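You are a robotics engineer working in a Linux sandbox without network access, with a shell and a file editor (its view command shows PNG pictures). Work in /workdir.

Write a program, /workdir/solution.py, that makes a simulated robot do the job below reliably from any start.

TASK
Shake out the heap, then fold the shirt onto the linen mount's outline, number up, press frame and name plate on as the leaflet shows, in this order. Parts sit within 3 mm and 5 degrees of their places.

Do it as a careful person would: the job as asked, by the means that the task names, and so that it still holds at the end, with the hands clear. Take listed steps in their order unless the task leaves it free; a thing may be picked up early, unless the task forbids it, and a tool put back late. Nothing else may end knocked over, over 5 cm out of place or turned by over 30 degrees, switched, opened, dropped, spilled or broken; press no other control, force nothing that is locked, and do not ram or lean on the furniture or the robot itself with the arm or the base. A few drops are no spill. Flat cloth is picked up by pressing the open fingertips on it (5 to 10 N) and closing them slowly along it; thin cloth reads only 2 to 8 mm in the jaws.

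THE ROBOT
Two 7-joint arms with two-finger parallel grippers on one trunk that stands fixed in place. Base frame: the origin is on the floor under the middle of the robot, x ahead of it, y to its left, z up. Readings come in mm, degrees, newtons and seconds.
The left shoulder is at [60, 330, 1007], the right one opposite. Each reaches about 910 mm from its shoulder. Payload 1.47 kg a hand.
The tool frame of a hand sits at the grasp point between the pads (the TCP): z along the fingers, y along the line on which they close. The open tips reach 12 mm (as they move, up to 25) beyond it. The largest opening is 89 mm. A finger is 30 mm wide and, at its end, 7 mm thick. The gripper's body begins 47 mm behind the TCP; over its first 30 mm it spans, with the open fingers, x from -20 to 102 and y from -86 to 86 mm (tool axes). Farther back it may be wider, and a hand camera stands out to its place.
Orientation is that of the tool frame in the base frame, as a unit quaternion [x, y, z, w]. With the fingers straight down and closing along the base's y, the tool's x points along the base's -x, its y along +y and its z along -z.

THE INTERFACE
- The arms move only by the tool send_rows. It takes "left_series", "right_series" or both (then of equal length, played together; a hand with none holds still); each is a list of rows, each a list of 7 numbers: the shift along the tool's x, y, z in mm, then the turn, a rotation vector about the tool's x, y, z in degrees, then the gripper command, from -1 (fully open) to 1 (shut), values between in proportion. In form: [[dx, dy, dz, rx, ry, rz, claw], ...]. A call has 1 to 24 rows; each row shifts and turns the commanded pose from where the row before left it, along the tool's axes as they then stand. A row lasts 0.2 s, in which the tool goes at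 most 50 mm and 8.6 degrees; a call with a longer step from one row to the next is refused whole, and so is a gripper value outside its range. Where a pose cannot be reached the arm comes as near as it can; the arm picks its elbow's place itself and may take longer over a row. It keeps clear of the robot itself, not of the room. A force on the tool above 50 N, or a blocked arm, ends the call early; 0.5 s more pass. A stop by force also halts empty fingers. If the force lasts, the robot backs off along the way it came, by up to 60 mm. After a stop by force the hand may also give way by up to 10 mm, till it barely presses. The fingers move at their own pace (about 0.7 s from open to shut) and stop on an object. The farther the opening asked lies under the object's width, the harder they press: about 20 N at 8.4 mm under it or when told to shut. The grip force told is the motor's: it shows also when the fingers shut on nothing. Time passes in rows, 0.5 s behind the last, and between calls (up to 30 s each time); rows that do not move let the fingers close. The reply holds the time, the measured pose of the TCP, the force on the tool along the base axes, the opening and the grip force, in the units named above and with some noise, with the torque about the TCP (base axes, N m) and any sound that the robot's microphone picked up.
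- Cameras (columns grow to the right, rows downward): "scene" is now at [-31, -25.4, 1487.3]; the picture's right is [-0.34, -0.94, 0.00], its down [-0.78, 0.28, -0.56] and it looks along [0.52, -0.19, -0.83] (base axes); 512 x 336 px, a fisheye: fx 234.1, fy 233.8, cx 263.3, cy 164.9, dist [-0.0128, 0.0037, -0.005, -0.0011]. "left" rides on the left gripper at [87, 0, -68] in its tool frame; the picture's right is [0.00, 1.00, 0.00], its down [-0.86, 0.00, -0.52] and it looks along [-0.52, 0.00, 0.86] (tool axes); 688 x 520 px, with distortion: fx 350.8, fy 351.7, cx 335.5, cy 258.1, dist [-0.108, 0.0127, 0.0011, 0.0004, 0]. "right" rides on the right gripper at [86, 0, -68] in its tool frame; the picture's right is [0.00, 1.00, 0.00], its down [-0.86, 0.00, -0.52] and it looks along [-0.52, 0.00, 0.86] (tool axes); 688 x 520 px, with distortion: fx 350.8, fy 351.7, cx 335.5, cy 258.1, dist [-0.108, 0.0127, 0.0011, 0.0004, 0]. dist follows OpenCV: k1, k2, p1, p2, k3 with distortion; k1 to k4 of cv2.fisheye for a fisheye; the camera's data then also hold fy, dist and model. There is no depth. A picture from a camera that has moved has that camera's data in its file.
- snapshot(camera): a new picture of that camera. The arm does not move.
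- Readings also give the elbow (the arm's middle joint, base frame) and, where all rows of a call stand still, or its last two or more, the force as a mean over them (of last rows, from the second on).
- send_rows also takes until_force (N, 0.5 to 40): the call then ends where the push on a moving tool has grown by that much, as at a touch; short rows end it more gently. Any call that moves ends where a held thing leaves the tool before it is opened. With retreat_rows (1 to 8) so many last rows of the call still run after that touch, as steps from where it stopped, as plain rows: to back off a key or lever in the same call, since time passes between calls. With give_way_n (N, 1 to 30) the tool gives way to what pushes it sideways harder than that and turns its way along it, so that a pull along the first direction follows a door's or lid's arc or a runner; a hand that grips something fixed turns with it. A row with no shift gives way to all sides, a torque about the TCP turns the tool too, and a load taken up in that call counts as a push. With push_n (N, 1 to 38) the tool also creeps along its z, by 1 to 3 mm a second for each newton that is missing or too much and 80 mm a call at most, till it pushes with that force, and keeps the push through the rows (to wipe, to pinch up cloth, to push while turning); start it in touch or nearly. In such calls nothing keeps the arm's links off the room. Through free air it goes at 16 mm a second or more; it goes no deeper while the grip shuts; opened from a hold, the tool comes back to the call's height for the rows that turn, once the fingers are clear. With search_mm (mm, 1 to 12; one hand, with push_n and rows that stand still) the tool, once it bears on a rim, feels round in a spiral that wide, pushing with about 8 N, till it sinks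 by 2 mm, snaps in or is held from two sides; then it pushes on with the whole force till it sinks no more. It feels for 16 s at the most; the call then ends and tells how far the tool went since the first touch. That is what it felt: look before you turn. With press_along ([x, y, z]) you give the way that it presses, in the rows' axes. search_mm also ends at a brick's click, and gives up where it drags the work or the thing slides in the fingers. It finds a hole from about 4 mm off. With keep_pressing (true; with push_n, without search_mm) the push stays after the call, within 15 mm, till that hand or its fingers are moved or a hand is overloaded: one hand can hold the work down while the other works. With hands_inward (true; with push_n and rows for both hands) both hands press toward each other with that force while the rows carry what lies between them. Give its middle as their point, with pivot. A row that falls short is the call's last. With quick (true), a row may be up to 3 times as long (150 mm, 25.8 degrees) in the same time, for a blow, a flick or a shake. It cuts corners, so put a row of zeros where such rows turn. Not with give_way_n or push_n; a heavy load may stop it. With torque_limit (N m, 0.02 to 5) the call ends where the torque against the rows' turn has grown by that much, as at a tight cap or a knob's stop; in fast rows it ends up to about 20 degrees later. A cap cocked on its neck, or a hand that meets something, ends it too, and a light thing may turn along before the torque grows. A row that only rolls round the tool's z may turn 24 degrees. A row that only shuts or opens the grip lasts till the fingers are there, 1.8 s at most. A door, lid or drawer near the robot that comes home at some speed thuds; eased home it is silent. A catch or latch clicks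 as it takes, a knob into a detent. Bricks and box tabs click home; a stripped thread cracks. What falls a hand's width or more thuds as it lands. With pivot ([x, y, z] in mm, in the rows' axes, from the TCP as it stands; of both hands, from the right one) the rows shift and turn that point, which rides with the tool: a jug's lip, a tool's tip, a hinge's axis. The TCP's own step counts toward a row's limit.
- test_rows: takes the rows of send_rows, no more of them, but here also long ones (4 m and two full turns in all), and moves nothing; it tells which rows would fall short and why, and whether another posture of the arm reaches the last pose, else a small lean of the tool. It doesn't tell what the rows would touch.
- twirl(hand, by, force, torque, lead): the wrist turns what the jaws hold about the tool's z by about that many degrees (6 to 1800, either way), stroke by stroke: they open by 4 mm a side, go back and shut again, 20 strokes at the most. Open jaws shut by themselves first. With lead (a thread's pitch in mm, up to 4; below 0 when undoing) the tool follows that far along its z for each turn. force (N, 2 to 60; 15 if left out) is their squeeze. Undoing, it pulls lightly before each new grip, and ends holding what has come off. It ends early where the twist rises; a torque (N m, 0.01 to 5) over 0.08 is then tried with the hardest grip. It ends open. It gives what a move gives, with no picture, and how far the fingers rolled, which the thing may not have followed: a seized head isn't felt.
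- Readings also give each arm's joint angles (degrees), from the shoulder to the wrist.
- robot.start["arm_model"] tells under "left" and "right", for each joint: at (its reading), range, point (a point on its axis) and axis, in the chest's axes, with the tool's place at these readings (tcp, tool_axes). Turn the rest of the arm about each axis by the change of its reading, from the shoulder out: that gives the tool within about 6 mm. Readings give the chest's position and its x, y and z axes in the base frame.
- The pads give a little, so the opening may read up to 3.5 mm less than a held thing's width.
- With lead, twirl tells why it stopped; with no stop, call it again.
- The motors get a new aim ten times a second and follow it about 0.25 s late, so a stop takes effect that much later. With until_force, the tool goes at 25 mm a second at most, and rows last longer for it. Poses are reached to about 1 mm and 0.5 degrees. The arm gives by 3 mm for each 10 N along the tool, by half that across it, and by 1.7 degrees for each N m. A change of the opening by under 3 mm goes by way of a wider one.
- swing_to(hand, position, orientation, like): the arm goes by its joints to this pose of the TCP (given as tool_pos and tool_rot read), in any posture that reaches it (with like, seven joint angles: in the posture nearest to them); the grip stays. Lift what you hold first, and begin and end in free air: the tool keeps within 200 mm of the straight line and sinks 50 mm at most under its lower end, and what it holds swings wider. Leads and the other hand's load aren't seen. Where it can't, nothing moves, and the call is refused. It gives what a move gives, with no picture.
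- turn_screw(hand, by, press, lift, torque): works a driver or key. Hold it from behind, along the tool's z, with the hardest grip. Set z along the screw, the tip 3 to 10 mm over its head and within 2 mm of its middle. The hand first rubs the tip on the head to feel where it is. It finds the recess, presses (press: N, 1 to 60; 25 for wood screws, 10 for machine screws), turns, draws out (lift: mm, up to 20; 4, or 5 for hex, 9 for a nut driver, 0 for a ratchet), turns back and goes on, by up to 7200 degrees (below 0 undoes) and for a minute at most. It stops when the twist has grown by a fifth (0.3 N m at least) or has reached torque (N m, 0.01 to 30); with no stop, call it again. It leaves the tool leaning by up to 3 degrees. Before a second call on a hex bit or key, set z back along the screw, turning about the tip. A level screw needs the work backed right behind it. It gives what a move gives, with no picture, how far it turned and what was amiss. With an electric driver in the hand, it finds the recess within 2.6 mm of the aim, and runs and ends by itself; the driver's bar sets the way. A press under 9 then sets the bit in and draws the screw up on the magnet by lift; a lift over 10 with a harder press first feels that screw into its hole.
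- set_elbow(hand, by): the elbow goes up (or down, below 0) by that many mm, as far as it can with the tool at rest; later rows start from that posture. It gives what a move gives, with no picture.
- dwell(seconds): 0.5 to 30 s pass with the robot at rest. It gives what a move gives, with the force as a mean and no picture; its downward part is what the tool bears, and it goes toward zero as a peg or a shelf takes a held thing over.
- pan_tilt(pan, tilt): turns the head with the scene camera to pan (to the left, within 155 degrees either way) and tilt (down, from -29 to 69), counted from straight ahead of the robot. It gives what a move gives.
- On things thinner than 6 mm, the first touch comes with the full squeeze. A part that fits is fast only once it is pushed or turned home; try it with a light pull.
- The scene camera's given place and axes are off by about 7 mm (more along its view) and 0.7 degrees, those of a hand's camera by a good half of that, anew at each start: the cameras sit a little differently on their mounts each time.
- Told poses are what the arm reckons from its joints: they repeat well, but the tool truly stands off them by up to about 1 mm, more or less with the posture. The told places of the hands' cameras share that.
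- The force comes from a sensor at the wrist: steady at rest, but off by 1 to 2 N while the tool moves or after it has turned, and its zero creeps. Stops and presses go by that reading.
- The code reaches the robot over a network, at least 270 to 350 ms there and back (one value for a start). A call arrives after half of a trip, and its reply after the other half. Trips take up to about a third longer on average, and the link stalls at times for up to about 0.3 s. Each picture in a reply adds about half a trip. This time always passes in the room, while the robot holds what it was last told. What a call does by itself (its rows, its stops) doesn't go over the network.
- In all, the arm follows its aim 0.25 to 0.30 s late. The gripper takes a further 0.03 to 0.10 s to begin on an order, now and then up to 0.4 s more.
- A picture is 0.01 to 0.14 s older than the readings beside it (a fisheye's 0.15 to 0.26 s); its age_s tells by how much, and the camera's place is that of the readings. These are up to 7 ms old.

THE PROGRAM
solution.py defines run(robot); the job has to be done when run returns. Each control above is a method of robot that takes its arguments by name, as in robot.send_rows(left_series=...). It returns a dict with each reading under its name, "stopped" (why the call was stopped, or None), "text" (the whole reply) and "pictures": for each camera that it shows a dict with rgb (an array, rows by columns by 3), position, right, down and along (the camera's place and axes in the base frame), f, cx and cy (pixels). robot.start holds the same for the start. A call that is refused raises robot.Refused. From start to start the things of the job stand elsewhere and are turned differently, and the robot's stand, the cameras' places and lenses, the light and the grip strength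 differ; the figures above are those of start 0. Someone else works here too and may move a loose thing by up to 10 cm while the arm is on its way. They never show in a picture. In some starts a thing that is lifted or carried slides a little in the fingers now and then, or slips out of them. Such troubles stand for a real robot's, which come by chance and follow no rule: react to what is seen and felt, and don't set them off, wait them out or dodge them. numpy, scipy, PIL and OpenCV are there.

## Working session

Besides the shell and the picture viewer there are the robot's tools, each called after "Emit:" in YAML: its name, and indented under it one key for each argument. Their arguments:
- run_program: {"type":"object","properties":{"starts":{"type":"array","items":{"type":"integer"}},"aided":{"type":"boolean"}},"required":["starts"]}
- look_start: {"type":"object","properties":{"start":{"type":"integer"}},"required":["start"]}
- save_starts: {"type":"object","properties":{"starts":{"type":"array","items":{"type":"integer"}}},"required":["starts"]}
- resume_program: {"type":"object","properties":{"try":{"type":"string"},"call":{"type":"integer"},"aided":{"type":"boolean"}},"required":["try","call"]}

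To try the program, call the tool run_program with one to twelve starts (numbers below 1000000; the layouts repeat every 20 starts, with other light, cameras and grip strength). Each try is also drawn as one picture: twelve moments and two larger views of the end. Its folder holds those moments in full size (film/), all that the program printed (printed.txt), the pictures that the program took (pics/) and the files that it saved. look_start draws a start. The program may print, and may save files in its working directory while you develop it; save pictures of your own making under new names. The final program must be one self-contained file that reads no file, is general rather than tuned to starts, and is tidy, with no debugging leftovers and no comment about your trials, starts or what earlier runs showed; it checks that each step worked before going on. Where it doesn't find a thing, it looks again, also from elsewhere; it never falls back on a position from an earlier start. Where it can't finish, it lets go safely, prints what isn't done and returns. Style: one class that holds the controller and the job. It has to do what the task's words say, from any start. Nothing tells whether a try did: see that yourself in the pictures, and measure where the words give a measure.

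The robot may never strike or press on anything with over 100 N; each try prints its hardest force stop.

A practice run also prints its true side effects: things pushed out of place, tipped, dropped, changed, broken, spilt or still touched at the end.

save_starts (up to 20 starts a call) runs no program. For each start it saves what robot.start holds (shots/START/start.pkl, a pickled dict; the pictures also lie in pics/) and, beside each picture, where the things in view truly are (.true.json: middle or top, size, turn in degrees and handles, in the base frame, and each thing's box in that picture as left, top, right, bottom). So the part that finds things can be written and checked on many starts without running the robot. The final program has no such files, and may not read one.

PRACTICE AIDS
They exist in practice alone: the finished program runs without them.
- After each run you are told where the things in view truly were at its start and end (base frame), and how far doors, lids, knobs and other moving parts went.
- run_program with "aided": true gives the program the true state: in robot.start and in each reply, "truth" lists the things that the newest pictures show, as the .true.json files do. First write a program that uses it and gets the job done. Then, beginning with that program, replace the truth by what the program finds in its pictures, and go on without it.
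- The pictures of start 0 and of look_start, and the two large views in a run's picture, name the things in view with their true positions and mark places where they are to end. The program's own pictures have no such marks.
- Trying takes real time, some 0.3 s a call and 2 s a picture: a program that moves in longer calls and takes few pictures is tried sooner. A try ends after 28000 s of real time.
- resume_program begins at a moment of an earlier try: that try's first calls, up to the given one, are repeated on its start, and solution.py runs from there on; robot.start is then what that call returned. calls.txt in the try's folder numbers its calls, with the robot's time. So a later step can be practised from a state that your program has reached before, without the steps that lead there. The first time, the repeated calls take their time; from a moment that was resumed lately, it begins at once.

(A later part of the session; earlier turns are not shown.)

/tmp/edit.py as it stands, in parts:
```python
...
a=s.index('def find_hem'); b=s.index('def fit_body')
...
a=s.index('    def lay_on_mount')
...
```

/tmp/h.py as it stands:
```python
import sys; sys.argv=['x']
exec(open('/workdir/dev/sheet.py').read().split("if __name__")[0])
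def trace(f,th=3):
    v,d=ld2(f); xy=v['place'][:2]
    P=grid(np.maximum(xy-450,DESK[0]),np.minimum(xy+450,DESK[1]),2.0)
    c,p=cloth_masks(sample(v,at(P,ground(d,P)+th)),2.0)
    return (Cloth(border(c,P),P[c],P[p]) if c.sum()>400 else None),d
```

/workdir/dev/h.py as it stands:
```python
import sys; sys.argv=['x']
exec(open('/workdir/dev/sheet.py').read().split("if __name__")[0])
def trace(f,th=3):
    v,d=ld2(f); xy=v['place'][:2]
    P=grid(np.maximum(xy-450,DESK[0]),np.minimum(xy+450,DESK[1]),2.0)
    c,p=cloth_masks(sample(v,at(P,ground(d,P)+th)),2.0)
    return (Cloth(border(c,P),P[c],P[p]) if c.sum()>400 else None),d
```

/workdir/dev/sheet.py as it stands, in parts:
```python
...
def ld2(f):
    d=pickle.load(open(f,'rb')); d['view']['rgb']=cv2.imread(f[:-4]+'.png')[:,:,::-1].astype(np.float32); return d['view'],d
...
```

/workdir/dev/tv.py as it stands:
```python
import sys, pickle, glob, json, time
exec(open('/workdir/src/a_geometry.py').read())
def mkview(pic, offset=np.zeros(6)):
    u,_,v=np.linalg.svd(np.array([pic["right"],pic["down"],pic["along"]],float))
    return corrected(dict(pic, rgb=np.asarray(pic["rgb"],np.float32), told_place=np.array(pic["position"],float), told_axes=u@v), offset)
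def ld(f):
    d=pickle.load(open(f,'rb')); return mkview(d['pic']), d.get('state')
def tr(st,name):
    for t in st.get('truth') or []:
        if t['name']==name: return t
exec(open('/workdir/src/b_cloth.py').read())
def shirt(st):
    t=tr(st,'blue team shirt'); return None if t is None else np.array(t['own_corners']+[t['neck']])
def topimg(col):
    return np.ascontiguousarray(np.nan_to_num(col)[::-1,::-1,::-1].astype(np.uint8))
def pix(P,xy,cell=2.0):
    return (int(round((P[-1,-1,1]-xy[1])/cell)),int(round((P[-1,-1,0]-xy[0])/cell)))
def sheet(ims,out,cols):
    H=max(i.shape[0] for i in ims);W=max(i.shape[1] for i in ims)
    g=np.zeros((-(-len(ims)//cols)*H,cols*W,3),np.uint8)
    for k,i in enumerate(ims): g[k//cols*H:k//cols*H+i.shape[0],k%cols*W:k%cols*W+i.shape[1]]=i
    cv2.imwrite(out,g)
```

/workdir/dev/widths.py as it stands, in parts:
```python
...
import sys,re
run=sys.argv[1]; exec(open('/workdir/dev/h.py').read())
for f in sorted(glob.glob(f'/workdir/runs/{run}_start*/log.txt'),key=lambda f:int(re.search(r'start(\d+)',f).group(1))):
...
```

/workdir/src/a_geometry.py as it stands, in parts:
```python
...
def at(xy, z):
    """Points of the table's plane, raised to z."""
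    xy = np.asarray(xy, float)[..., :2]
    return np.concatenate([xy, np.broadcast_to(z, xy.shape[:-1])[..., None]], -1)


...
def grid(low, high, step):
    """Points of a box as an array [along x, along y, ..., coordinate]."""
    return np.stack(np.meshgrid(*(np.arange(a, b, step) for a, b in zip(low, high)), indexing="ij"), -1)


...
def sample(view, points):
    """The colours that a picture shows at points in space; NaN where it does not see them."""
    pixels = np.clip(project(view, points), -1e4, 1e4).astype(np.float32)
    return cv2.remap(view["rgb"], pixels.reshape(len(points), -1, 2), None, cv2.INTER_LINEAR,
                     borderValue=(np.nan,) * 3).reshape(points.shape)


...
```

Emit:
run_program:
  starts: [84,85,86,87,88,89,90,91,92,93,94,95]
  aided: true

```text
start 84: the program ran to its end; ended at 771 s after 280 calls; force stops 0; side effects: none; picture: runs/017_start84/film.png
truly, at the start (base frame, mm): blue team shirt middle [398.0, -93.0, 770.0], its own corners (two of the hem, then the upper outer ends) [[329.0, -101.0, 742.0], [383.0, -95.0, 741.0], [435.0, -195.0, 741.0], [339.0, -18.0, 741.0]], the middle of its top edge [484.0, -120.0, 744.0], 20% lying open; glazed box frame middle [416.0, -487.0, 787.0], turned -93.0 degrees; name plate middle [242.0, -478.0, 757.0], turned -93.0 degrees; linen mount middle [380.0, 249.0, 759.0], turned -90.0 degrees; mounting pad middle [380.0, 249.0, 749.0], turned -90.0 degrees
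truly, at the end (base frame, mm): blue team shirt middle [372.0, 254.0, 782.0], its own corners (two of the hem, then the upper outer ends) [[475.0, 289.0, 776.0], [482.0, 226.0, 780.0], [401.0, 288.0, 781.0], [421.0, 239.0, 782.0]], the middle of its top edge [475.0, 238.0, 786.0], 26% lying open; glazed box frame middle [380.0, 250.0, 796.0], turned -90.0 degrees; name plate middle [243.0, 250.0, 832.0], turned -91.0 degrees; linen mount middle [380.0, 250.0, 759.0], turned -90.0 degrees; box frame board middle [388.0, -485.0, 748.0], turned -93.0 degrees; mounting pad middle [380.0, 249.0, 749.0], turned -90.0 degrees
shirt None
g None
g None

start 85: the program ran to its end; ended at 578 s after 205 calls; force stops 0; side effects: shirt tee is still touched; picture: runs/017_start85/film.png
truly, at the start (base frame, mm): blue team shirt middle [398.0, -193.0, 770.0], its own corners (two of the hem, then the upper outer ends) [[329.0, -201.0, 742.0], [383.0, -195.0, 741.0], [435.0, -295.0, 741.0], [339.0, -118.0, 741.0]], the middle of its top edge [484.0, -220.0, 744.0], 20% lying open; glazed box frame middle [414.0, -541.0, 787.0], turned -80.0 degrees; name plate middle [243.0, -570.0, 757.0], turned -80.0 degrees; box frame board middle [384.0, -546.0, 748.0], turned -80.0 degrees; linen mount middle [380.0, 149.0, 759.0], turned -90.0 degrees; mounting pad middle [380.0, 149.0, 749.0], turned -90.0 degrees
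truly, at the end (base frame, mm): blue team shirt middle [593.0, -124.0, 750.0], its own corners (two of the hem, then the upper outer ends) [[468.0, -280.0, 749.0], [624.0, -383.0, 750.0], [523.0, -86.0, 747.0], [484.0, 34.0, 779.0]], the middle of its top edge [666.0, 60.0, 757.0], 56% lying open; glazed box frame middle [414.0, -541.0, 787.0], turned -80.0 degrees; box frame board middle [384.0, -546.0, 748.0], turned -80.0 degrees; linen mount middle [380.0, 149.0, 759.0], turned -90.0 degrees; mounting pad middle [380.0, 149.0, 749.0], turned -90.0 degrees; shirt leaflet middle [895.0, -244.0, 873.0], turned -89.0 degrees

start 86: the program ran to its end; ended at 797 s after 294 calls; force stops 0; side effects: none; picture: runs/017_start86/film.png
truly, at the start (base frame, mm): blue team shirt middle [382.0, -218.0, 770.0], its own corners (two of the hem, then the upper outer ends) [[452.0, -211.0, 742.0], [397.0, -217.0, 741.0], [345.0, -117.0, 741.0], [441.0, -294.0, 741.0]], the middle of its top edge [296.0, -192.0, 744.0], 20% lying open; glazed box frame middle [406.0, -531.0, 787.0], turned -92.0 degrees; name plate middle [232.0, -525.0, 757.0], turned -92.0 degrees; linen mount middle [380.0, 149.0, 759.0], turned -90.0 degrees; mounting pad middle [380.0, 149.0, 749.0], turned -90.0 degrees; box frame board middle [375.0, -530.0, 748.0], turned -92.0 degrees
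truly, at the end (base frame, mm): blue team shirt middle [375.0, 150.0, 781.0], its own corners (two of the hem, then the upper outer ends) [[493.0, 233.0, 782.0], [476.0, 111.0, 782.0], [391.0, 193.0, 782.0], [404.0, 162.0, 776.0]], the middle of its top edge [477.0, 137.0, 777.0], 26% lying open; glazed box frame middle [380.0, 149.0, 796.0], turned -90.0 degrees; name plate middle [243.0, 149.0, 832.0], turned -91.0 degrees; box frame board middle [375.0, -530.0, 748.0], turned -92.0 degrees; linen mount middle [380.0, 149.0, 759.0], turned -90.0 degrees; mounting pad middle [380.0, 149.0, 749.0], turned -90.0 degrees
shirt None
g None
g None

start 87: the program ran to its end; ended at 594 s after 208 calls; force stops 0; side effects: shirt tee is still touched; picture: runs/017_start87/film.png
truly, at the start (base frame, mm): blue team shirt middle [399.0, -193.0, 770.0], its own corners (two of the hem, then the upper outer ends) [[329.0, -201.0, 742.0], [383.0, -195.0, 741.0], [435.0, -295.0, 741.0], [339.0, -118.0, 741.0]], the middle of its top edge [484.0, -219.0, 744.0], 20% lying open; glazed box frame middle [416.0, -560.0, 787.0], turned -92.0 degrees; name plate middle [242.0, -554.0, 757.0], turned -92.0 degrees; linen mount middle [380.0, 149.0, 759.0], turned -90.0 degrees; mounting pad middle [380.0, 149.0, 749.0], turned -90.0 degrees; box frame board middle [385.0, -559.0, 748.0], turned -92.0 degrees
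truly, at the end (base frame, mm): blue team shirt middle [427.0, -161.0, 1186.0], its own corners (two of the hem, then the upper outer ends) [[480.0, -175.0, 963.0], [437.0, -208.0, 1004.0], [483.0, -126.0, 1232.0], [357.0, -181.0, 1136.0]], the middle of its top edge [441.0, -134.0, 1341.0], 10% lying open; glazed box frame middle [416.0, -560.0, 787.0], turned -92.0 degrees; name plate middle [242.0, -554.0, 757.0], turned -92.0 degrees; box frame board middle [385.0, -559.0, 748.0], turned -92.0 degrees

start 88: the program ran to its end; ended at 646 s after 247 calls; force stops 0; side effects: none; picture: runs/017_start88/film.png
truly, at the start (base frame, mm): blue team shirt middle [381.0, -119.0, 770.0], its own corners (two of the hem, then the upper outer ends) [[451.0, -111.0, 742.0], [397.0, -117.0, 741.0], [345.0, -17.0, 741.0], [441.0, -194.0, 741.0]], the middle of its top edge [296.0, -92.0, 744.0], 20% lying open; glazed box frame middle [411.0, -479.0, 787.0], turned -93.0 degrees; name plate middle [237.0, -471.0, 757.0], turned -93.0 degrees; linen mount middle [380.0, 249.0, 759.0], turned -90.0 degrees; mounting pad middle [380.0, 249.0, 749.0], turned -90.0 degrees
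truly, at the end (base frame, mm): blue team shirt middle [373.0, 250.0, 783.0], its own corners (two of the hem, then the upper outer ends) [[484.0, 304.0, 774.0], [481.0, 215.0, 774.0], [417.0, 276.0, 796.0], [417.0, 224.0, 790.0]], the middle of its top edge [471.0, 239.0, 781.0], 25% lying open; glazed box frame middle [380.0, 249.0, 796.0], turned -90.0 degrees; name plate middle [243.0, 249.0, 832.0], turned -90.0 degrees; linen mount middle [380.0, 249.0, 759.0], turned -90.0 degrees; box frame board middle [380.0, -478.0, 748.0], turned -93.0 degrees; mounting pad middle [380.0, 249.0, 749.0], turned -90.0 degrees
shirt None
g None
g None

start 89: the program ran to its end; ended at 544 s after 211 calls; force stops 0; side effects: none; picture: runs/017_start89/film.png
truly, at the start (base frame, mm): blue team shirt middle [381.0, -119.0, 770.0], its own corners (two of the hem, then the upper outer ends) [[451.0, -111.0, 742.0], [397.0, -117.0, 741.0], [345.0, -17.0, 741.0], [441.0, -194.0, 741.0]], the middle of its top edge [296.0, -92.0, 744.0], 20% lying open; glazed box frame middle [420.0, -423.0, 787.0], turned -82.0 degrees; name plate middle [248.0, -446.0, 757.0], turned -82.0 degrees
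truly, at the end (base frame, mm): blue team shirt middle [373.0, 247.0, 782.0], its own corners (two of the hem, then the upper outer ends) [[477.0, 275.0, 787.0], [478.0, 229.0, 773.0], [395.0, 293.0, 784.0], [411.0, 231.0, 777.0]], the middle of its top edge [480.0, 240.0, 778.0], 24% lying open; glazed box frame middle [381.0, 250.0, 796.0], turned -90.0 degrees; name plate middle [243.0, 250.0, 832.0], turned -91.0 degrees; box frame board middle [389.0, -427.0, 748.0], turned -82.0 degrees; linen mount middle [381.0, 250.0, 759.0], turned -90.0 degrees; mounting pad middle [380.0, 249.0, 749.0], turned -90.0 degrees
shirt None
g None
g None

start 90: the program ran to its end; ended at 755 s after 284 calls; force stops 0; side effects: none; picture: runs/017_start90/film.png
truly, at the start (base frame, mm): blue team shirt middle [382.0, -118.0, 770.0], its own corners (two of the hem, then the upper outer ends) [[452.0, -111.0, 742.0], [397.0, -117.0, 741.0], [345.0, -17.0, 741.0], [441.0, -194.0, 741.0]], the middle of its top edge [296.0, -92.0, 744.0], 20% lying open; glazed box frame middle [420.0, -470.0, 787.0], turned -88.0 degrees; name plate middle [246.0, -476.0, 757.0], turned -88.0 degrees; box frame board middle [388.0, -471.0, 748.0], turned -88.0 degrees; linen mount middle [380.0, 249.0, 759.0], turned -90.0 degrees
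truly, at the end (base frame, mm): blue team shirt middle [373.0, 246.0, 782.0], its own corners (two of the hem, then the upper outer ends) [[460.0, 311.0, 775.0], [476.0, 224.0, 775.0], [407.0, 202.0, 782.0], [420.0, 253.0, 799.0]], the middle of its top edge [482.0, 219.0, 777.0], 25% lying open; glazed box frame middle [380.0, 249.0, 796.0], turned -90.0 degrees; name plate middle [243.0, 249.0, 832.0], turned -90.0 degrees; box frame board middle [389.0, -471.0, 748.0], turned -88.0 degrees; linen mount middle [380.0, 249.0, 759.0], turned -90.0 degrees; mounting pad middle [380.0, 249.0, 749.0], turned -90.0 degrees
shirt None
g None
g None

start 91: the program ran to its end; ended at 751 s after 302 calls; force stops 0; side effects: none; picture: runs/017_start91/film.png
truly, at the start (base frame, mm): blue team shirt middle [381.0, -119.0, 770.0], its own corners (two of the hem, then the upper outer ends) [[451.0, -111.0, 742.0], [397.0, -117.0, 741.0], [345.0, -17.0, 741.0], [441.0, -194.0, 741.0]], the middle of its top edge [296.0, -92.0, 744.0], 20% lying open; glazed box frame middle [406.0, -440.0, 787.0], turned -97.0 degrees; name plate middle [234.0, -419.0, 757.0], turned -97.0 degrees; linen mount middle [380.0, 249.0, 759.0], turned -90.0 degrees; mounting pad middle [380.0, 249.0, 749.0], turned -90.0 degrees
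truly, at the end (base frame, mm): blue team shirt middle [365.0, 253.0, 783.0], its own corners (two of the hem, then the upper outer ends) [[465.0, 308.0, 779.0], [472.0, 215.0, 776.0], [406.0, 272.0, 777.0], [410.0, 239.0, 772.0]], the middle of its top edge [467.0, 238.0, 773.0], 25% lying open; glazed box frame middle [379.0, 252.0, 796.0], turned -90.0 degrees; name plate middle [242.0, 252.0, 832.0], turned -89.0 degrees; box frame board middle [374.0, -436.0, 748.0], turned -97.0 degrees; linen mount middle [379.0, 252.0, 759.0], turned -90.0 degrees; mounting pad middle [379.0, 252.0, 749.0], turned -90.0 degrees
shirt None
g None
g None

start 92: the program ran to its end; ended at 630 s after 239 calls; force stops 0; side effects: none; picture: runs/017_start92/film.png
truly, at the start (base frame, mm): blue team shirt middle [399.0, -93.0, 770.0], its own corners (two of the hem, then the upper outer ends) [[329.0, -101.0, 742.0], [383.0, -95.0, 741.0], [435.0, -195.0, 741.0], [339.0, -18.0, 741.0]], the middle of its top edge [484.0, -119.0, 744.0], 20% lying open; glazed box frame middle [410.0, -483.0, 787.0], turned -88.0 degrees; name plate middle [236.0, -491.0, 757.0], turned -88.0 degrees; linen mount middle [380.0, 249.0, 759.0], turned -90.0 degrees; mounting pad middle [380.0, 249.0, 749.0], turned -90.0 degrees
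truly, at the end (base frame, mm): blue team shirt middle [371.0, 250.0, 781.0], its own corners (two of the hem, then the upper outer ends) [[483.0, 296.0, 786.0], [480.0, 196.0, 779.0], [404.0, 280.0, 795.0], [411.0, 257.0, 792.0]], the middle of its top edge [471.0, 255.0, 780.0], 25% lying open; glazed box frame middle [381.0, 250.0, 796.0], turned -90.0 degrees; name plate middle [244.0, 250.0, 832.0], turned -91.0 degrees; linen mount middle [381.0, 250.0, 759.0], turned -90.0 degrees; box frame board middle [376.0, -485.0, 748.0], turned -88.0 degrees; mounting pad middle [380.0, 250.0, 749.0], turned -90.0 degrees
shirt None
g None
g None

start 93: the program ran to its end; ended at 534 s after 191 calls; force stops 0; side effects: shirt tee is still touched; picture: runs/017_start93/film.png
truly, at the start (base frame, mm): blue team shirt middle [399.0, -193.0, 770.0], its own corners (two of the hem, then the upper outer ends) [[329.0, -201.0, 742.0], [383.0, -195.0, 741.0], [435.0, -295.0, 741.0], [339.0, -118.0, 741.0]], the middle of its top edge [484.0, -219.0, 744.0], 20% lying open; glazed box frame middle [414.0, -506.0, 787.0], turned -85.0 degrees; name plate middle [240.0, -520.0, 757.0], turned -85.0 degrees; linen mount middle [380.0, 149.0, 759.0], turned -90.0 degrees; mounting pad middle [380.0, 149.0, 749.0], turned -90.0 degrees
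truly, at the end (base frame, mm): blue team shirt middle [371.0, -124.0, 1042.0], its own corners (two of the hem, then the upper outer ends) [[325.0, -307.0, 875.0], [360.0, -339.0, 1143.0], [325.0, 7.0, 1115.0], [411.0, -9.0, 875.0]], the middle of its top edge [385.0, -31.0, 1139.0], 17% lying open; glazed box frame middle [414.0, -506.0, 787.0], turned -85.0 degrees; name plate middle [240.0, -520.0, 757.0], turned -85.0 degrees; linen mount middle [380.0, 149.0, 759.0], turned -90.0 degrees; mounting pad middle [380.0, 149.0, 749.0], turned -90.0 degrees

start 94: the program ran to its end; ended at 687 s after 264 calls; force stops 0; side effects: none; picture: runs/017_start94/film.png
truly, at the start (base frame, mm): blue team shirt middle [399.0, -193.0, 770.0], its own corners (two of the hem, then the upper outer ends) [[329.0, -201.0, 742.0], [383.0, -195.0, 741.0], [435.0, -295.0, 741.0], [339.0, -118.0, 741.0]], the middle of its top edge [484.0, -219.0, 744.0], 20% lying open; glazed box frame middle [411.0, -510.0, 787.0], turned -96.0 degrees; name plate middle [237.0, -493.0, 757.0], turned -96.0 degrees; linen mount middle [380.0, 149.0, 759.0], turned -90.0 degrees; mounting pad middle [380.0, 149.0, 749.0], turned -90.0 degrees; box frame board middle [380.0, -507.0, 748.0], turned -96.0 degrees
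truly, at the end (base frame, mm): blue team shirt middle [378.0, 153.0, 781.0], its own corners (two of the hem, then the upper outer ends) [[489.0, 186.0, 775.0], [481.0, 115.0, 774.0], [419.0, 150.0, 781.0], [405.0, 130.0, 776.0]], the middle of its top edge [476.0, 149.0, 771.0], 27% lying open; glazed box frame middle [381.0, 158.0, 796.0], turned -89.0 degrees; name plate middle [244.0, 157.0, 832.0], turned -90.0 degrees; box frame board middle [377.0, -506.0, 748.0], turned -96.0 degrees; linen mount middle [381.0, 158.0, 759.0], turned -90.0 degrees; mounting pad middle [381.0, 158.0, 749.0], turned -90.0 degrees
shirt None
g None
g None

start 95: the program ran to its end; ended at 522 s after 203 calls; force stops 0; side effects: none; picture: runs/017_start95/film.png
truly, at the start (base frame, mm): blue team shirt middle [398.0, -93.0, 770.0], its own corners (two of the hem, then the upper outer ends) [[329.0, -101.0, 742.0], [383.0, -95.0, 741.0], [435.0, -195.0, 741.0], [339.0, -18.0, 741.0]], the middle of its top edge [484.0, -120.0, 744.0], 20% lying open; glazed box frame middle [406.0, -470.0, 787.0], turned -88.0 degrees; name plate middle [232.0, -477.0, 757.0], turned -88.0 degrees; linen mount middle [380.0, 249.0, 759.0], turned -90.0 degrees; mounting pad middle [380.0, 249.0, 749.0], turned -90.0 degrees; box frame board middle [375.0, -471.0, 748.0], turned -88.0 degrees
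truly, at the end (base frame, mm): blue team shirt middle [371.0, 251.0, 782.0], its own corners (two of the hem, then the upper outer ends) [[488.0, 283.0, 777.0], [484.0, 237.0, 779.0], [379.0, 301.0, 783.0], [408.0, 219.0, 785.0]], the middle of its top edge [473.0, 232.0, 791.0], 24% lying open; glazed box frame middle [380.0, 250.0, 796.0], turned -90.0 degrees; name plate middle [243.0, 249.0, 832.0], turned -89.0 degrees; box frame board middle [374.0, -471.0, 748.0], turned -88.0 degrees; linen mount middle [380.0, 250.0, 759.0], turned -90.0 degrees; mounting pad middle [380.0, 249.0, 749.0], turned -90.0 degrees
shirt None
g None
g None
```

```bash
cd /workdir; cp -r src old/src017; python3 dev/seq.py 017; python3 dev/widths.py 017; grep -E "FINAL|RESULT|REQUIRE|AGAIN|TIME CAP|VARIANT" runs/017_start*/log.txt | cut -c1-200
```

```text
84 | U 326 401 428 | C H- lay | U 467 | C H+ swap H- lay FLAT@2754 side tuck side tuck hem@3295 mount@3512 frame@3797 plate@3915 press END@4035
85 | U 356 404 368 305 407 | U 383 290 392 395 458 | C | U 428 | U 419 326 407 341 404 | C | C CAP END@4427
86 | U 407 389 431 | C H- lay | U 479 | C H+ swap H- lay FLAT@2839 side tuck side tuck hem@3334 mount@3515 frame@3807 plate@3928 press END@4025
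87 | U 371 365 407 371 479 | C | C | U 494 | U 422 347 401 329 410 | U 410 389 428 | C | U CAP END@4416
88 | U 413 458 | C H+ swap H- lay FLAT@1480 side tuck side tuck hem@2010 mount@2272 frame@2911 plate@3044 ![fit_plate: stopped in row 9 (right hand): the held thing] plate@3096 shift END@3236
89 | U 413 482 | C H+ swap H- lay FLAT@1533 side tuck side tuck hem@1982 mount@2232 frame@2812 plate@2959 press END@3064
90 | U 512 | U 428 | C H+ swap H- lay H+ swap H+ lay H+ swap H- lay FLAT@2907 side tuck side tuck hem@3361 mount@3547 frame@3791 plate@3923 press END@4051
91 | U 434 | C H+ swap H- lay FLAT@1376 side tuck side tuck hem@2017 mount@2271 (REQ the shirt does not lie neatly in the outline) frame@2898 plate@3062 ![fit_plate: stopped in row 12 (right hand): the held thin] plate@3111 ![fit_plate: stopped in row 10 (left hand): the held thing] plate@3147 ![fit_plate: the name plate is not where it was expected] plate@3172 shift press END@3319
92 | U 347 383 377 437 | C H- lay H- lay FLAT@2371 side tuck side tuck hem@3018 mount@3251 frame@3521 plate@3678 press END@3777
93 | U 389 353 362 449 | C | C | U 413 347 458 | C | C | U 389 284 344 416 | C CAP END@4412
94 | U 461 | U 347 356 362 410 431 H+ swap H- lay FLAT@2358 side tuck side tuck hem@3023 mount@3253 (REQ the shirt does not lie neatly in the outline) frame@3724 plate@3856 END@3939
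95 | U 344 458 | C H- lay H- lay FLAT@1661 side tuck side tuck hem@2131 mount@2312 frame@2801 plate@2941 END@3019
84 flat  len 437 [161 155 145 174 168 163 161 116] [161 160 161 207 216 221 163 140]
   strip len 431 [86 91 95 93 91 90 88 88] [76 82 83 84 85 86 85 85]
   packet    227 [89 91 90 89 89 88] [89 90 90 89 89 67] w 178.1
   MOUNT x -109.0 108.0 [92 93 95 97 98 95] [88 85 91 94 96 94] yaw -1.5 out 8.0
86 flat  len 417 [161 152 148 187 189 191 187 139] [157 154 145 197 198 153 137 120]
   strip len 408 [85 80 79 77 77 76 79 81] [76 88 91 91 89 89 87 83]
   packet    227 [90 88 85 86 87 84] [89 88 87 86 82 76] w 172.1
   MOUNT x -110.0 110.0 [ 91  89  95  98 107 110] [ 85  87  93  98 100  98] yaw -3.0 out 20.0
88 flat  len 421 [157 154 144 191 189 191 171 104] [157 156 160 203 211 215 151 123]
   strip len 417 [88 85 86 88 90 90 90 88] [79 81 88 90 92 92 92 92]
   packet    222 [93 93 96 97 95 93] [91 95 96 97 96 72] w 189.6
   MOUNT x -109.0 107.0 [87 86 90 95 96 98] [ 87  92  96  98 100  96] yaw 0.2 out 10.0
89 flat  len 431 [160 154 149 187 186 186 185 149] [161 159 159 207 214 171 148 121]
   strip len 426 [70 80 82 82 80 81 80 81] [63 79 85 87 88 88 87 86]
   packet    228 [86 88 91 87 85 81] [84 90 89 87 87 65] w 175.6
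   MOUNT x -105.0 117.0 [83 80 82 84 84 78] [84 86 88 91 93 94] yaw -0.6 out 7.0
90 flat  len 428 [160 153 144 151 156 162 162 145] [154 154 157 182 188 186 178 145]
   strip len 424 [85 87 93 92 93 93 93 94] [68 80 84 85 86 87 87 81]
   packet    216 [95 91 90 91 92 89] [90 91 92 91 89 84] w 180.5
   MOUNT x -107.0 115.0 [ 92  90  90  99 100  93] [ 94  92  94  98 102 102] yaw -0.4 out 12.0
91 flat  len 433 [154 152 140 159 149 142 136 118] [158 154 168 197 208 179 152 123]
   strip len 431 [84 88 90 86 82 80 83 73] [ 73  81  82  80  84  92  99 101]
   packet    236 [88 92 97 98 98 96] [ 96  88  96 104 104  72] w 189.0
   MOUNT x -115.0 100.0 [ 85  92  97 107 104  89] [ 95  95  93 106 109  97] yaw 3.2 out 19.0
92 flat  len 429 [159 158 149 165 171 180 179 127] [155 156 156 194 213 208 147 129]
   strip len 425 [85 90 90 87 87 88 86 86] [69 78 85 87 89 89 90 90]
   packet    223 [91 91 90 91 89 87] [90 91 91 92 89 63] w 180.2
   MOUNT x -110.0 108.0 [ 86  87  93  97 101 101] [93 91 93 97 96 92] yaw 2.2 out 11.0
94 flat  len 434 [157 153 139 169 171 175 138 112] [155 155 147 187 197 203 164 120]
   strip len 431 [86 93 96 93 93 92 88 82] [77 86 90 87 89 89 91 91]
   packet    225 [ 96  94 100 100  85  80] [96 96 96 96 96 74] w 191.8
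   MOUNT x -104.0 110.0 [90 93 97 99 99 97] [ 97  98 107 113 115 115] yaw -2.1 out 25.0
95 flat  len 423 [163 159 148 170 181 193 185 140] [161 164 169 216 224 195 162 126]
   strip len 416 [82 83 87 87 88 88 88 86] [68 80 85 86 86 86 86 86]
   packet    230 [91 89 88 88 88 86] [89 89 88 87 88 72] w 175.9
   MOUNT x -109.0 110.0 [86 86 88 88 86 86] [84 86 86 90 92 91] yaw -0.9 out 2.0
runs/017_start84/log.txt:VARIANT 170
runs/017_start84/log.txt:FINAL sides [[-1.0, 6.0], [-2.0, 4.0]] size 212 183 yaw -2.8 print [-4. -7.]
runs/017_start84/log.txt:RESULT None
runs/017_start84/log.txt:RESULT None
runs/017_start84/log.txt:RESULT None
runs/017_start85/log.txt:VARIANT 164
runs/017_start85/log.txt:TIME CAP
runs/017_start86/log.txt:VARIANT 170
runs/017_start86/log.txt:FINAL sides [[-0.0, 6.0], [3.0, 4.0]] size 219 182 yaw -2.9 print [-32.  -8.]
runs/017_start86/log.txt:RESULT None
runs/017_start86/log.txt:RESULT None
runs/017_start86/log.txt:RESULT None
runs/017_start87/log.txt:VARIANT 164
runs/017_start87/log.txt:TIME CAP
runs/017_start88/log.txt:VARIANT 170
runs/017_start88/log.txt:FINAL sides [[-1.0, 4.0], [-4.0, 4.0]] size 211 182 yaw 0.6 print [-6. -8.]
runs/017_start88/log.txt:RESULT None
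runs/017_start88/log.txt:RESULT None
runs/017_start88/log.txt:RESULT None
runs/017_start89/log.txt:VARIANT 164
runs/017_start89/log.txt:FINAL sides [[-5.0, 4.0], [7.0, -6.0]] size 218 170 yaw -0.6 print [ 5. -7.]
runs/017_start89/log.txt:RESULT None
runs/017_start89/log.txt:RESULT None
runs/017_start89/log.txt:RESULT None
runs/017_start90/log.txt:VARIANT 170
runs/017_start90/log.txt:FINAL sides [[-5.0, 6.0], [4.0, 2.0]] size 217 183 yaw -1.4 print [-28. -18.]
runs/017_start90/log.txt:RESULT None
runs/017_start90/log.txt:RESULT None
runs/017_start90/log.txt:RESULT None
runs/017_start91/log.txt:VARIANT 164
runs/017_start91/log.txt:FINAL sides [[5.0, 6.0], [-8.0, 8.0]] size 210 183 yaw 3.3 print [ -6. -26.]
runs/017_start91/log.txt:REQUIRE FAILED the shirt does not lie neatly in the outline
runs/017_start91/log.txt:RESULT None
runs/017_start91/log.txt:RESULT None
runs/017_start91/log.txt:RESULT None
runs/017_start92/log.txt:VARIANT 170
runs/017_start92/log.txt:FINAL sides [[0.0, 6.0], [-2.0, 6.0]] size 212 185 yaw 1.2 print [-13.   6.]
runs/017_start92/log.txt:RESULT None
runs/017_start92/log.txt:RESULT None
runs/017_start92/log.txt:RESULT None
runs/017_start93/log.txt:VARIANT 164
runs/017_start93/log.txt:TIME CAP
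runs/017_start94/log.txt:VARIANT 170
runs/017_start94/log.txt:FINAL sides [[-6.0, 15.0], [2.0, 6.0]] size 214 193 yaw -2.5 print [ 2. -6.]
runs/017_start94/log.txt:REQUIRE FAILED the shirt does not lie neatly in the outline
runs/017_start94/log.txt:RESULT None
runs/017_start94/log.txt:RESULT None
runs/017_start94/log.txt:RESULT None
runs/017_start95/log.txt:VARIANT 164
runs/017_start95/log.txt:FINAL sides [[-1.0, 2.0], [0.0, -2.0]] size 213 174 yaw -0.9 print [ -7. -15.]
runs/017_start95/log.txt:RESULT None
runs/017_start95/log.txt:RESULT None
runs/017_start95/log.txt:RESULT None
```

```bash
cd /workdir; cat dev/seq.py dev/stages.py dev/sheet.py dev/pick.py dev/lg.py dev/h.py; grep -hE "^ *! " runs/017_start*/log.txt | sed 's/^ *//' | sort | uniq -c | sort -rn
```

```text
"""seq.py run : the shake-out's steps of each start"""
import sys,re,glob
for f in sorted(glob.glob(f'/workdir/runs/{sys.argv[1]}_start*/log.txt'),key=lambda f:int(re.search(r'start(\d+)',f).group(1))):
    out=[]; real=0
    for l in open(f):
        m=re.search(r'real=(\d+)',l)
        if m: real=int(m.group(1))
        l=l.strip()
        for rx,fmt in ((r'> untangle','| U'),(r'< dangle = (\d+)',r'\1'),(r'< far_corners = \(','| C'),(r'< hang_by_hem = True','H+'),(r'< hang_by_hem = False','H-'),(r'> swap_hands','swap'),(r'> lay_face_down','lay'),
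                       (r'< shake_out',f'FLAT@{real}'),(r'! (untangle|stretch_and_lay|hang_by_hem|swap_hands|pinch_pair|lay_face_down|turn_sleeves_back|fold_side|tuck_in|fold_hem|lay_on_mount|mount_shirt|fit_frame|fit_plate): (.{0,45})',r'![\1: \2]'),
                       (r'> fold_side','side'),(r'> fold_hem',f'hem@{real}'),(r'> lay_on_mount',f'mount@{real}'),(r'> fit_frame',f'frame@{real}'),(r'> fit_plate',f'plate@{real}'),(r'> press_plate','press'),(r'> shift_plate','shift'),(r'REQUIRE FAILED (.*)',r'(REQ \1)'),(r'TIME CAP','CAP'),(r'Traceback','CRASH'),(r'> (nudge|tuck|smooth)\w*',r'\1')):
            m=re.match(rx,l)
            if m: out.append(m.expand(fmt))
    print(re.search(r'start(\d+)',f).group(1),' '.join(out),f'END@{real}')
"""stages.py run starts out : flat, after each side, packet, on mount"""
import os,sys,re,pickle,numpy as np,cv2
run,starts,out=sys.argv[1],sys.argv[2].split(','),sys.argv[3]; cell=float(sys.argv[4]) if len(sys.argv)>4 else 1.7
sys.argv=['x']; exec(open('/workdir/dev/sheet.py').read().split("if __name__")[0])
def top(f,c,half,z):
    v,d=ld2(f); P=grid(np.subtract(c,half),np.add(c,half),cell); im=topimg(sample(v,at(P,z)))
    p=f.split('/'); cv2.putText(im,p[-2].split('start')[-1]+' '+p[-1][1:-6],(2,12),0,0.38,(255,255,255),1,cv2.LINE_AA); return im
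rows=[]
for s in starts:
    L=open(f'/workdir/runs/{run}_start{s}/log.txt').read().split('\n'); last=None; seq=[]
    for l in L:
        m=re.match(r' +pic (\S+)',l)
        if m: last=f'/workdir/runs/{run}_start{s}/{m.group(1)}.pkl'
        if re.match(r' *< shake_out',l): seq=[(last,(260,260),743)]
        if re.match(r' *< tuck_in',l): seq.append((last,(260,190 if len(seq)==1 else 130),747))
        if re.match(r' *< see_packet',l): seq.append((last,(260,130),752 if len(seq)==3 else 779))
    ims=[]
    for k,(f,half,z) in enumerate(seq[:int(os.environ.get('N',5))]):
        d=pickle.load(open(f,'rb')); y=d['mount'][1]
        ims.append(top(f,(470 if k<3 else 400,y if k>3 else y-241+(60 if k==1 else 0)),half,z))
    if ims: rows.append(np.hstack(ims))
sheet(rows,out,int(os.environ.get('COLS',2)))
"""usage: sheet.py out cols cell files(pkl)...  hand pictures as top views, scene pictures as they are"""
import sys, pickle, numpy as np, cv2
exec(open('/workdir/dev/tv.py').read())
def ld2(f):
    d=pickle.load(open(f,'rb')); d['view']['rgb']=cv2.imread(f[:-4]+'.png')[:,:,::-1].astype(np.float32); return d['view'],d
def ground(d,xy):
    return 740+np.where(beyond(d['frame'],FRAME.size,xy)<0,83,18*(beyond(d['mount'],PAD.size,xy)<0)+9*(beyond(d['mount'],MOUNT.size,xy)<0))
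def tile(f,cell,half=(300,330),marks=True):
    v,d=ld2(f)
    if f[-5]=='s' or d['frame'] is None:
        im=cv2.imread(f[:-4]+'.png'); 
        if f[-5]=='s': im=im[:300,90:420]
        im=cv2.resize(im,(int(2*half[1]/cell),int(2*half[0]/cell)),interpolation=cv2.INTER_CUBIC)
    else:
        c=np.array([468 if half[0]>=290 else v['place'][0],v['place'][1]]); P=grid(c-half,c+half,cell)
        im=topimg(sample(v,at(P,(ground(d,P) if beyond(d['mount'],PAD.size,c)<0 else 740)+3)))
        s=shirt(d)
        if s is not None and marks:
            for k,p in enumerate(s): cv2.putText(im,'hhssn'[k],tuple(np.add(pix(P,p,cell),(-3,3))),0,0.38,(0,255,255))
    p=f.split('/'); cv2.putText(im,p[-2].split('start')[-1]+' '+p[-1][1:-6],(2,12),0,0.42,(255,255,255),1,cv2.LINE_AA)
    return im
if __name__=='__main__':
    import os
    half=tuple(map(int,os.environ.get('HALF','300,330').split(',')))
    sheet([tile(f,float(sys.argv[3]),half,not os.environ.get('NOMARK')) for f in sys.argv[4:]],sys.argv[1],int(sys.argv[2]))
"""pick.py run starts regex : last picture of each group of consecutive pictures whose tag matches"""
import sys,glob,re,os
run,starts,rx=sys.argv[1],sys.argv[2].split(','),sys.argv[3]
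for s in starts:
    L=open(f'/workdir/runs/{run}_start{s}/log.txt').read().split('\n'); last=None; out=[]
    for l in L:
        m=re.match(r' +pic (\S+)',l)
        if m: last=m.group(1)
        if re.match(r' *[<!] (see_shirt|see_hanging)',l) or (m and 'see_' not in last and re.search('hang_s|dangle_[lr]',last)):
            if last and re.search(rx,last) and last not in out: out.append(last)
    sl=slice(*[int(v) if v else None for v in sys.argv[4].split(':')]) if len(sys.argv)>4 else slice(None)
    print(' '.join(f'/workdir/runs/{run}_start{s}/{n}.pkl' for n in out[sl]))
"""usage: lg.py run start from-regex [n] : compact log"""
import sys,re
L=open(f'/workdir/runs/{sys.argv[1]}_start{sys.argv[2]}/log.txt').read().split('\n')
i=next(k for k,l in enumerate(L) if re.search(sys.argv[3],l))
out=[]
for l in L[i:]:
    l=re.sub(r' +',' ',l); l=re.sub(r'\.0\b','',l); l=l.replace(', ',',')
    l=l.replace('; the commanded pose is now the measured one','').replace("the force on the tool changed by as much as was asked; the commanded pose now lies on the row's line,as far along as the tool got",'TOUCH')
    l=re.sub(r" \{'top_z.*",'',l); l=re.sub(r' real=\d+','',l).replace('send_rows ','').replace('{quick:True}','q').replace(' {} ',' ')
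    if 'pic ' in l: l=' '.join(l.split()[:2])
    if re.match(r' [lr] \[',l): out[-1]+=' |'+l
    else: out.append(l)
print('\n'.join(out[:int(sys.argv[4]) if len(sys.argv)>4 else 60]))
import sys; sys.argv=['x']
exec(open('/workdir/dev/sheet.py').read().split("if __name__")[0])
def trace(f,th=3):
    v,d=ld2(f); xy=v['place'][:2]
    P=grid(np.maximum(xy-450,DESK[0]),np.minimum(xy+450,DESK[1]),2.0)
    c,p=cloth_masks(sample(v,at(P,ground(d,P)+th)),2.0)
    return (Cloth(border(c,P),P[c],P[p]) if c.sum()>400 else None),d
      1 ! see_plate: the name plate is not where it was expected
      1 ! pick_plate: the name plate is not where it was expected
      1 ! pick_plate: stopped in row 10 (left hand): the held thing left the tool; the commanded pose is now the measured one
      1 ! grip_plate: stopped in row 10 (left hand): the held thing left the tool; the commanded pose is now the measured one
      1 ! fit_plate: the name plate is not where it was expected
      1 ! fit_plate: stopped in row 9 (right hand): the held thing left the tool; the commanded pose is now the measured one
      1 ! fit_plate: stopped in row 12 (right hand): the held thing left the tool; the commanded pose is now the measured one
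      1 ! fit_plate: stopped in row 10 (left hand): the held thing left the tool; the commanded pose is now the measured one
      1 ! carry_plate: stopped in row 9 (right hand): the held thing left the tool; the commanded pose is now the measured one
      1 ! carry_plate: stopped in row 12 (right hand): the held thing left the tool; the commanded pose is now the measured one
```

```bash
cd /workdir; python3 - <<'E'
import cv2,glob,numpy as np,re
exec(open('/workdir/dev/h.py').read())
ims=[]
for s in (84,86,88,89,90,91,92,94,95):
    fs=sorted(glob.glob(f'runs/017_start{s}/p*see_packet*.pkl'))
    for f in (fs[1],fs[-1]):
        v,d=ld2(f); P=grid(d['mount'][:2]-(150,135),d['mount'][:2]+(150,135),1.0); im=topimg(sample(v,at(P,779)))
        C=d['mount'][:2]+np.array([(110,90),(110,-90),(-110,-90),(-110,90)])
        cv2.polylines(im,[np.array([pix(P,p,1.0) for p in C])],True,(0,255,255),1)
        cv2.putText(im,f'{s} '+f.split('/')[-1][:4],(2,12),0,0.42,(255,255,255),1,cv2.LINE_AA); ims.append(im)
sheet(ims,'/tmp/a.png',6)
E
```

```text
(no output)
```

View /tmp/a.png

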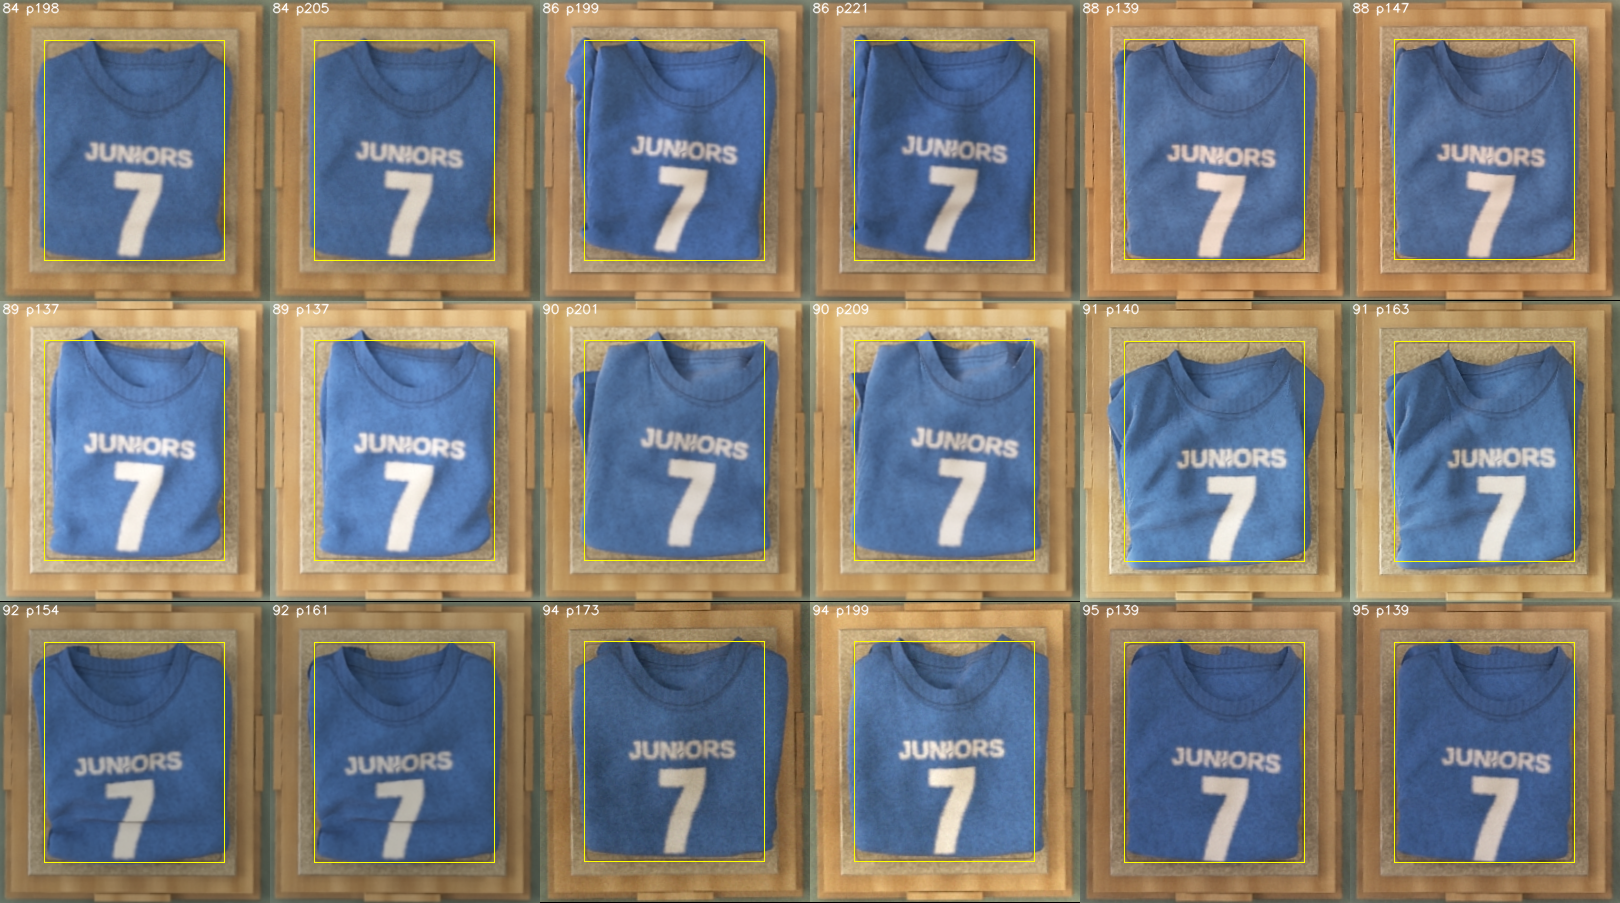

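```bash
cd /workdir; python3 dev/sheet.py /tmp/a.png 8 3.2 $(python3 dev/pick.py 017 85,87,93 shake_out); for s in 85 87 93; do python3 dev/pick.py 017 $s shake_out | wc -w; done
```

```text
7
8
8
```

View /tmp/a.png

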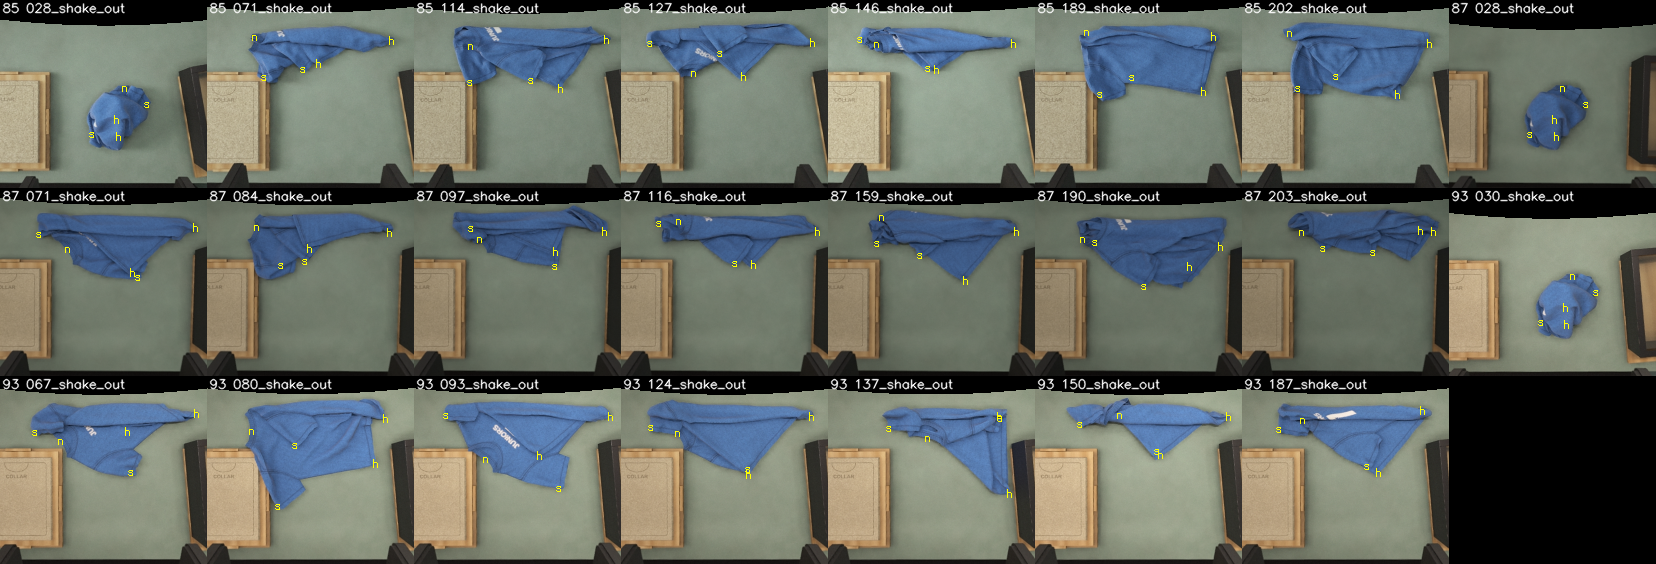

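```bash
cd /workdir; cat > dev/rounds.py <<'E'
"""rounds.py out cols cell run:start,start ... : each shake-out picture with the pinches that followed"""
import sys,re,ast
A=sys.argv[1:]; exec(open('/workdir/dev/h.py').read())
def rounds(run,s):
    out=[]; last=None; cur=None
    for l in open(f'/workdir/runs/{run}_start{s}/log.txt'):
        m=re.match(r' +pic (\S+)',l)
        if m: last=m.group(1)
        t=l.strip()
        if t.startswith('< see_shirt') and 'shake_out' in last: cur=dict(f=f'/workdir/runs/{run}_start{s}/{last}.pkl',act='',spots=[]); out.append(cur)
        if cur is None: continue
        if t.startswith('> untangle'): cur['act']='U'
        if t.startswith('> hang_by_hem') and not cur['act']: cur['act']='H'
        if t.startswith('> pinch_pair') and not cur['spots']:
            cur['act']=cur['act'] or 'C'; cur['spots']=np.array(ast.literal_eval(t[len('> pinch_pair'):].split(')')[0]+')'))
        if t.startswith('< dangle'): cur['act']+=' '+t.split('= ')[1].split('.')[0]
        if t.startswith('< shake_out'): cur['act']='FLAT'; cur=None
    return out
if A and A[0]!='-':
    cell=float(A[2]); ims=[]
    for a in A[3:]:
        run,ss=a.split(':')
        for s in ss.split(','):
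            for k,r in enumerate(rounds(run,s)):
                if k==0 or r['act']=='FLAT': continue
                v,d=ld2(r['f']); c=np.array([500,d['lane']+10]); P=grid(c-(260,310),c+(260,310),cell)
                im=topimg(sample(v,at(P,743)))
                S=shirt(d)
                if S is not None:
                    for k,p in enumerate(S): cv2.putText(im,'abABn'[k],tuple(np.add(pix(P,p,cell),(-3,3))),0,0.42,(0,255,255),1,cv2.LINE_AA)
                for p in r['spots']: cv2.circle(im,pix(P,p,cell),5,(0,0,255),1)
                cv2.putText(im,s+' '+r['f'].split('/')[-1][1:4]+' '+r['act'],(2,im.shape[0]-4),0,0.42,(255,255,255),1,cv2.LINE_AA); ims.append(im)
    sheet(ims,A[0],int(A[1]))
E
python3 dev/rounds.py /tmp/a.png 6 2.3 017:85,87,93,94,90; python3 dev/rounds.py /tmp/b.png 6 2.3 017:84,86,88,89,91,92,95
```

```text
Traceback (most recent call last):
  File "/workdir/dev/rounds.py", line 24, in <module>
    for k,r in enumerate(rounds(run,s)):
                         ~~~~~~^^^^^^^
  File "/workdir/dev/rounds.py", line 14, in rounds
    if t.startswith('> pinch_pair') and not cur['spots']:
                                            ~~~^^^^^^^^^
ValueError: The truth value of an array with more than one element is ambiguous. Use a.any() or a.all()
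Traceback (most recent call last):
  File "/workdir/dev/rounds.py", line 24, in <module>
    for k,r in enumerate(rounds(run,s)):
                         ~~~~~~^^^^^^^
  File "/workdir/dev/rounds.py", line 14, in rounds
    if t.startswith('> pinch_pair') and not cur['spots']:
                                            ~~~^^^^^^^^^
ValueError: The truth value of an array with more than one element is ambiguous. Use a.any() or a.all()
```

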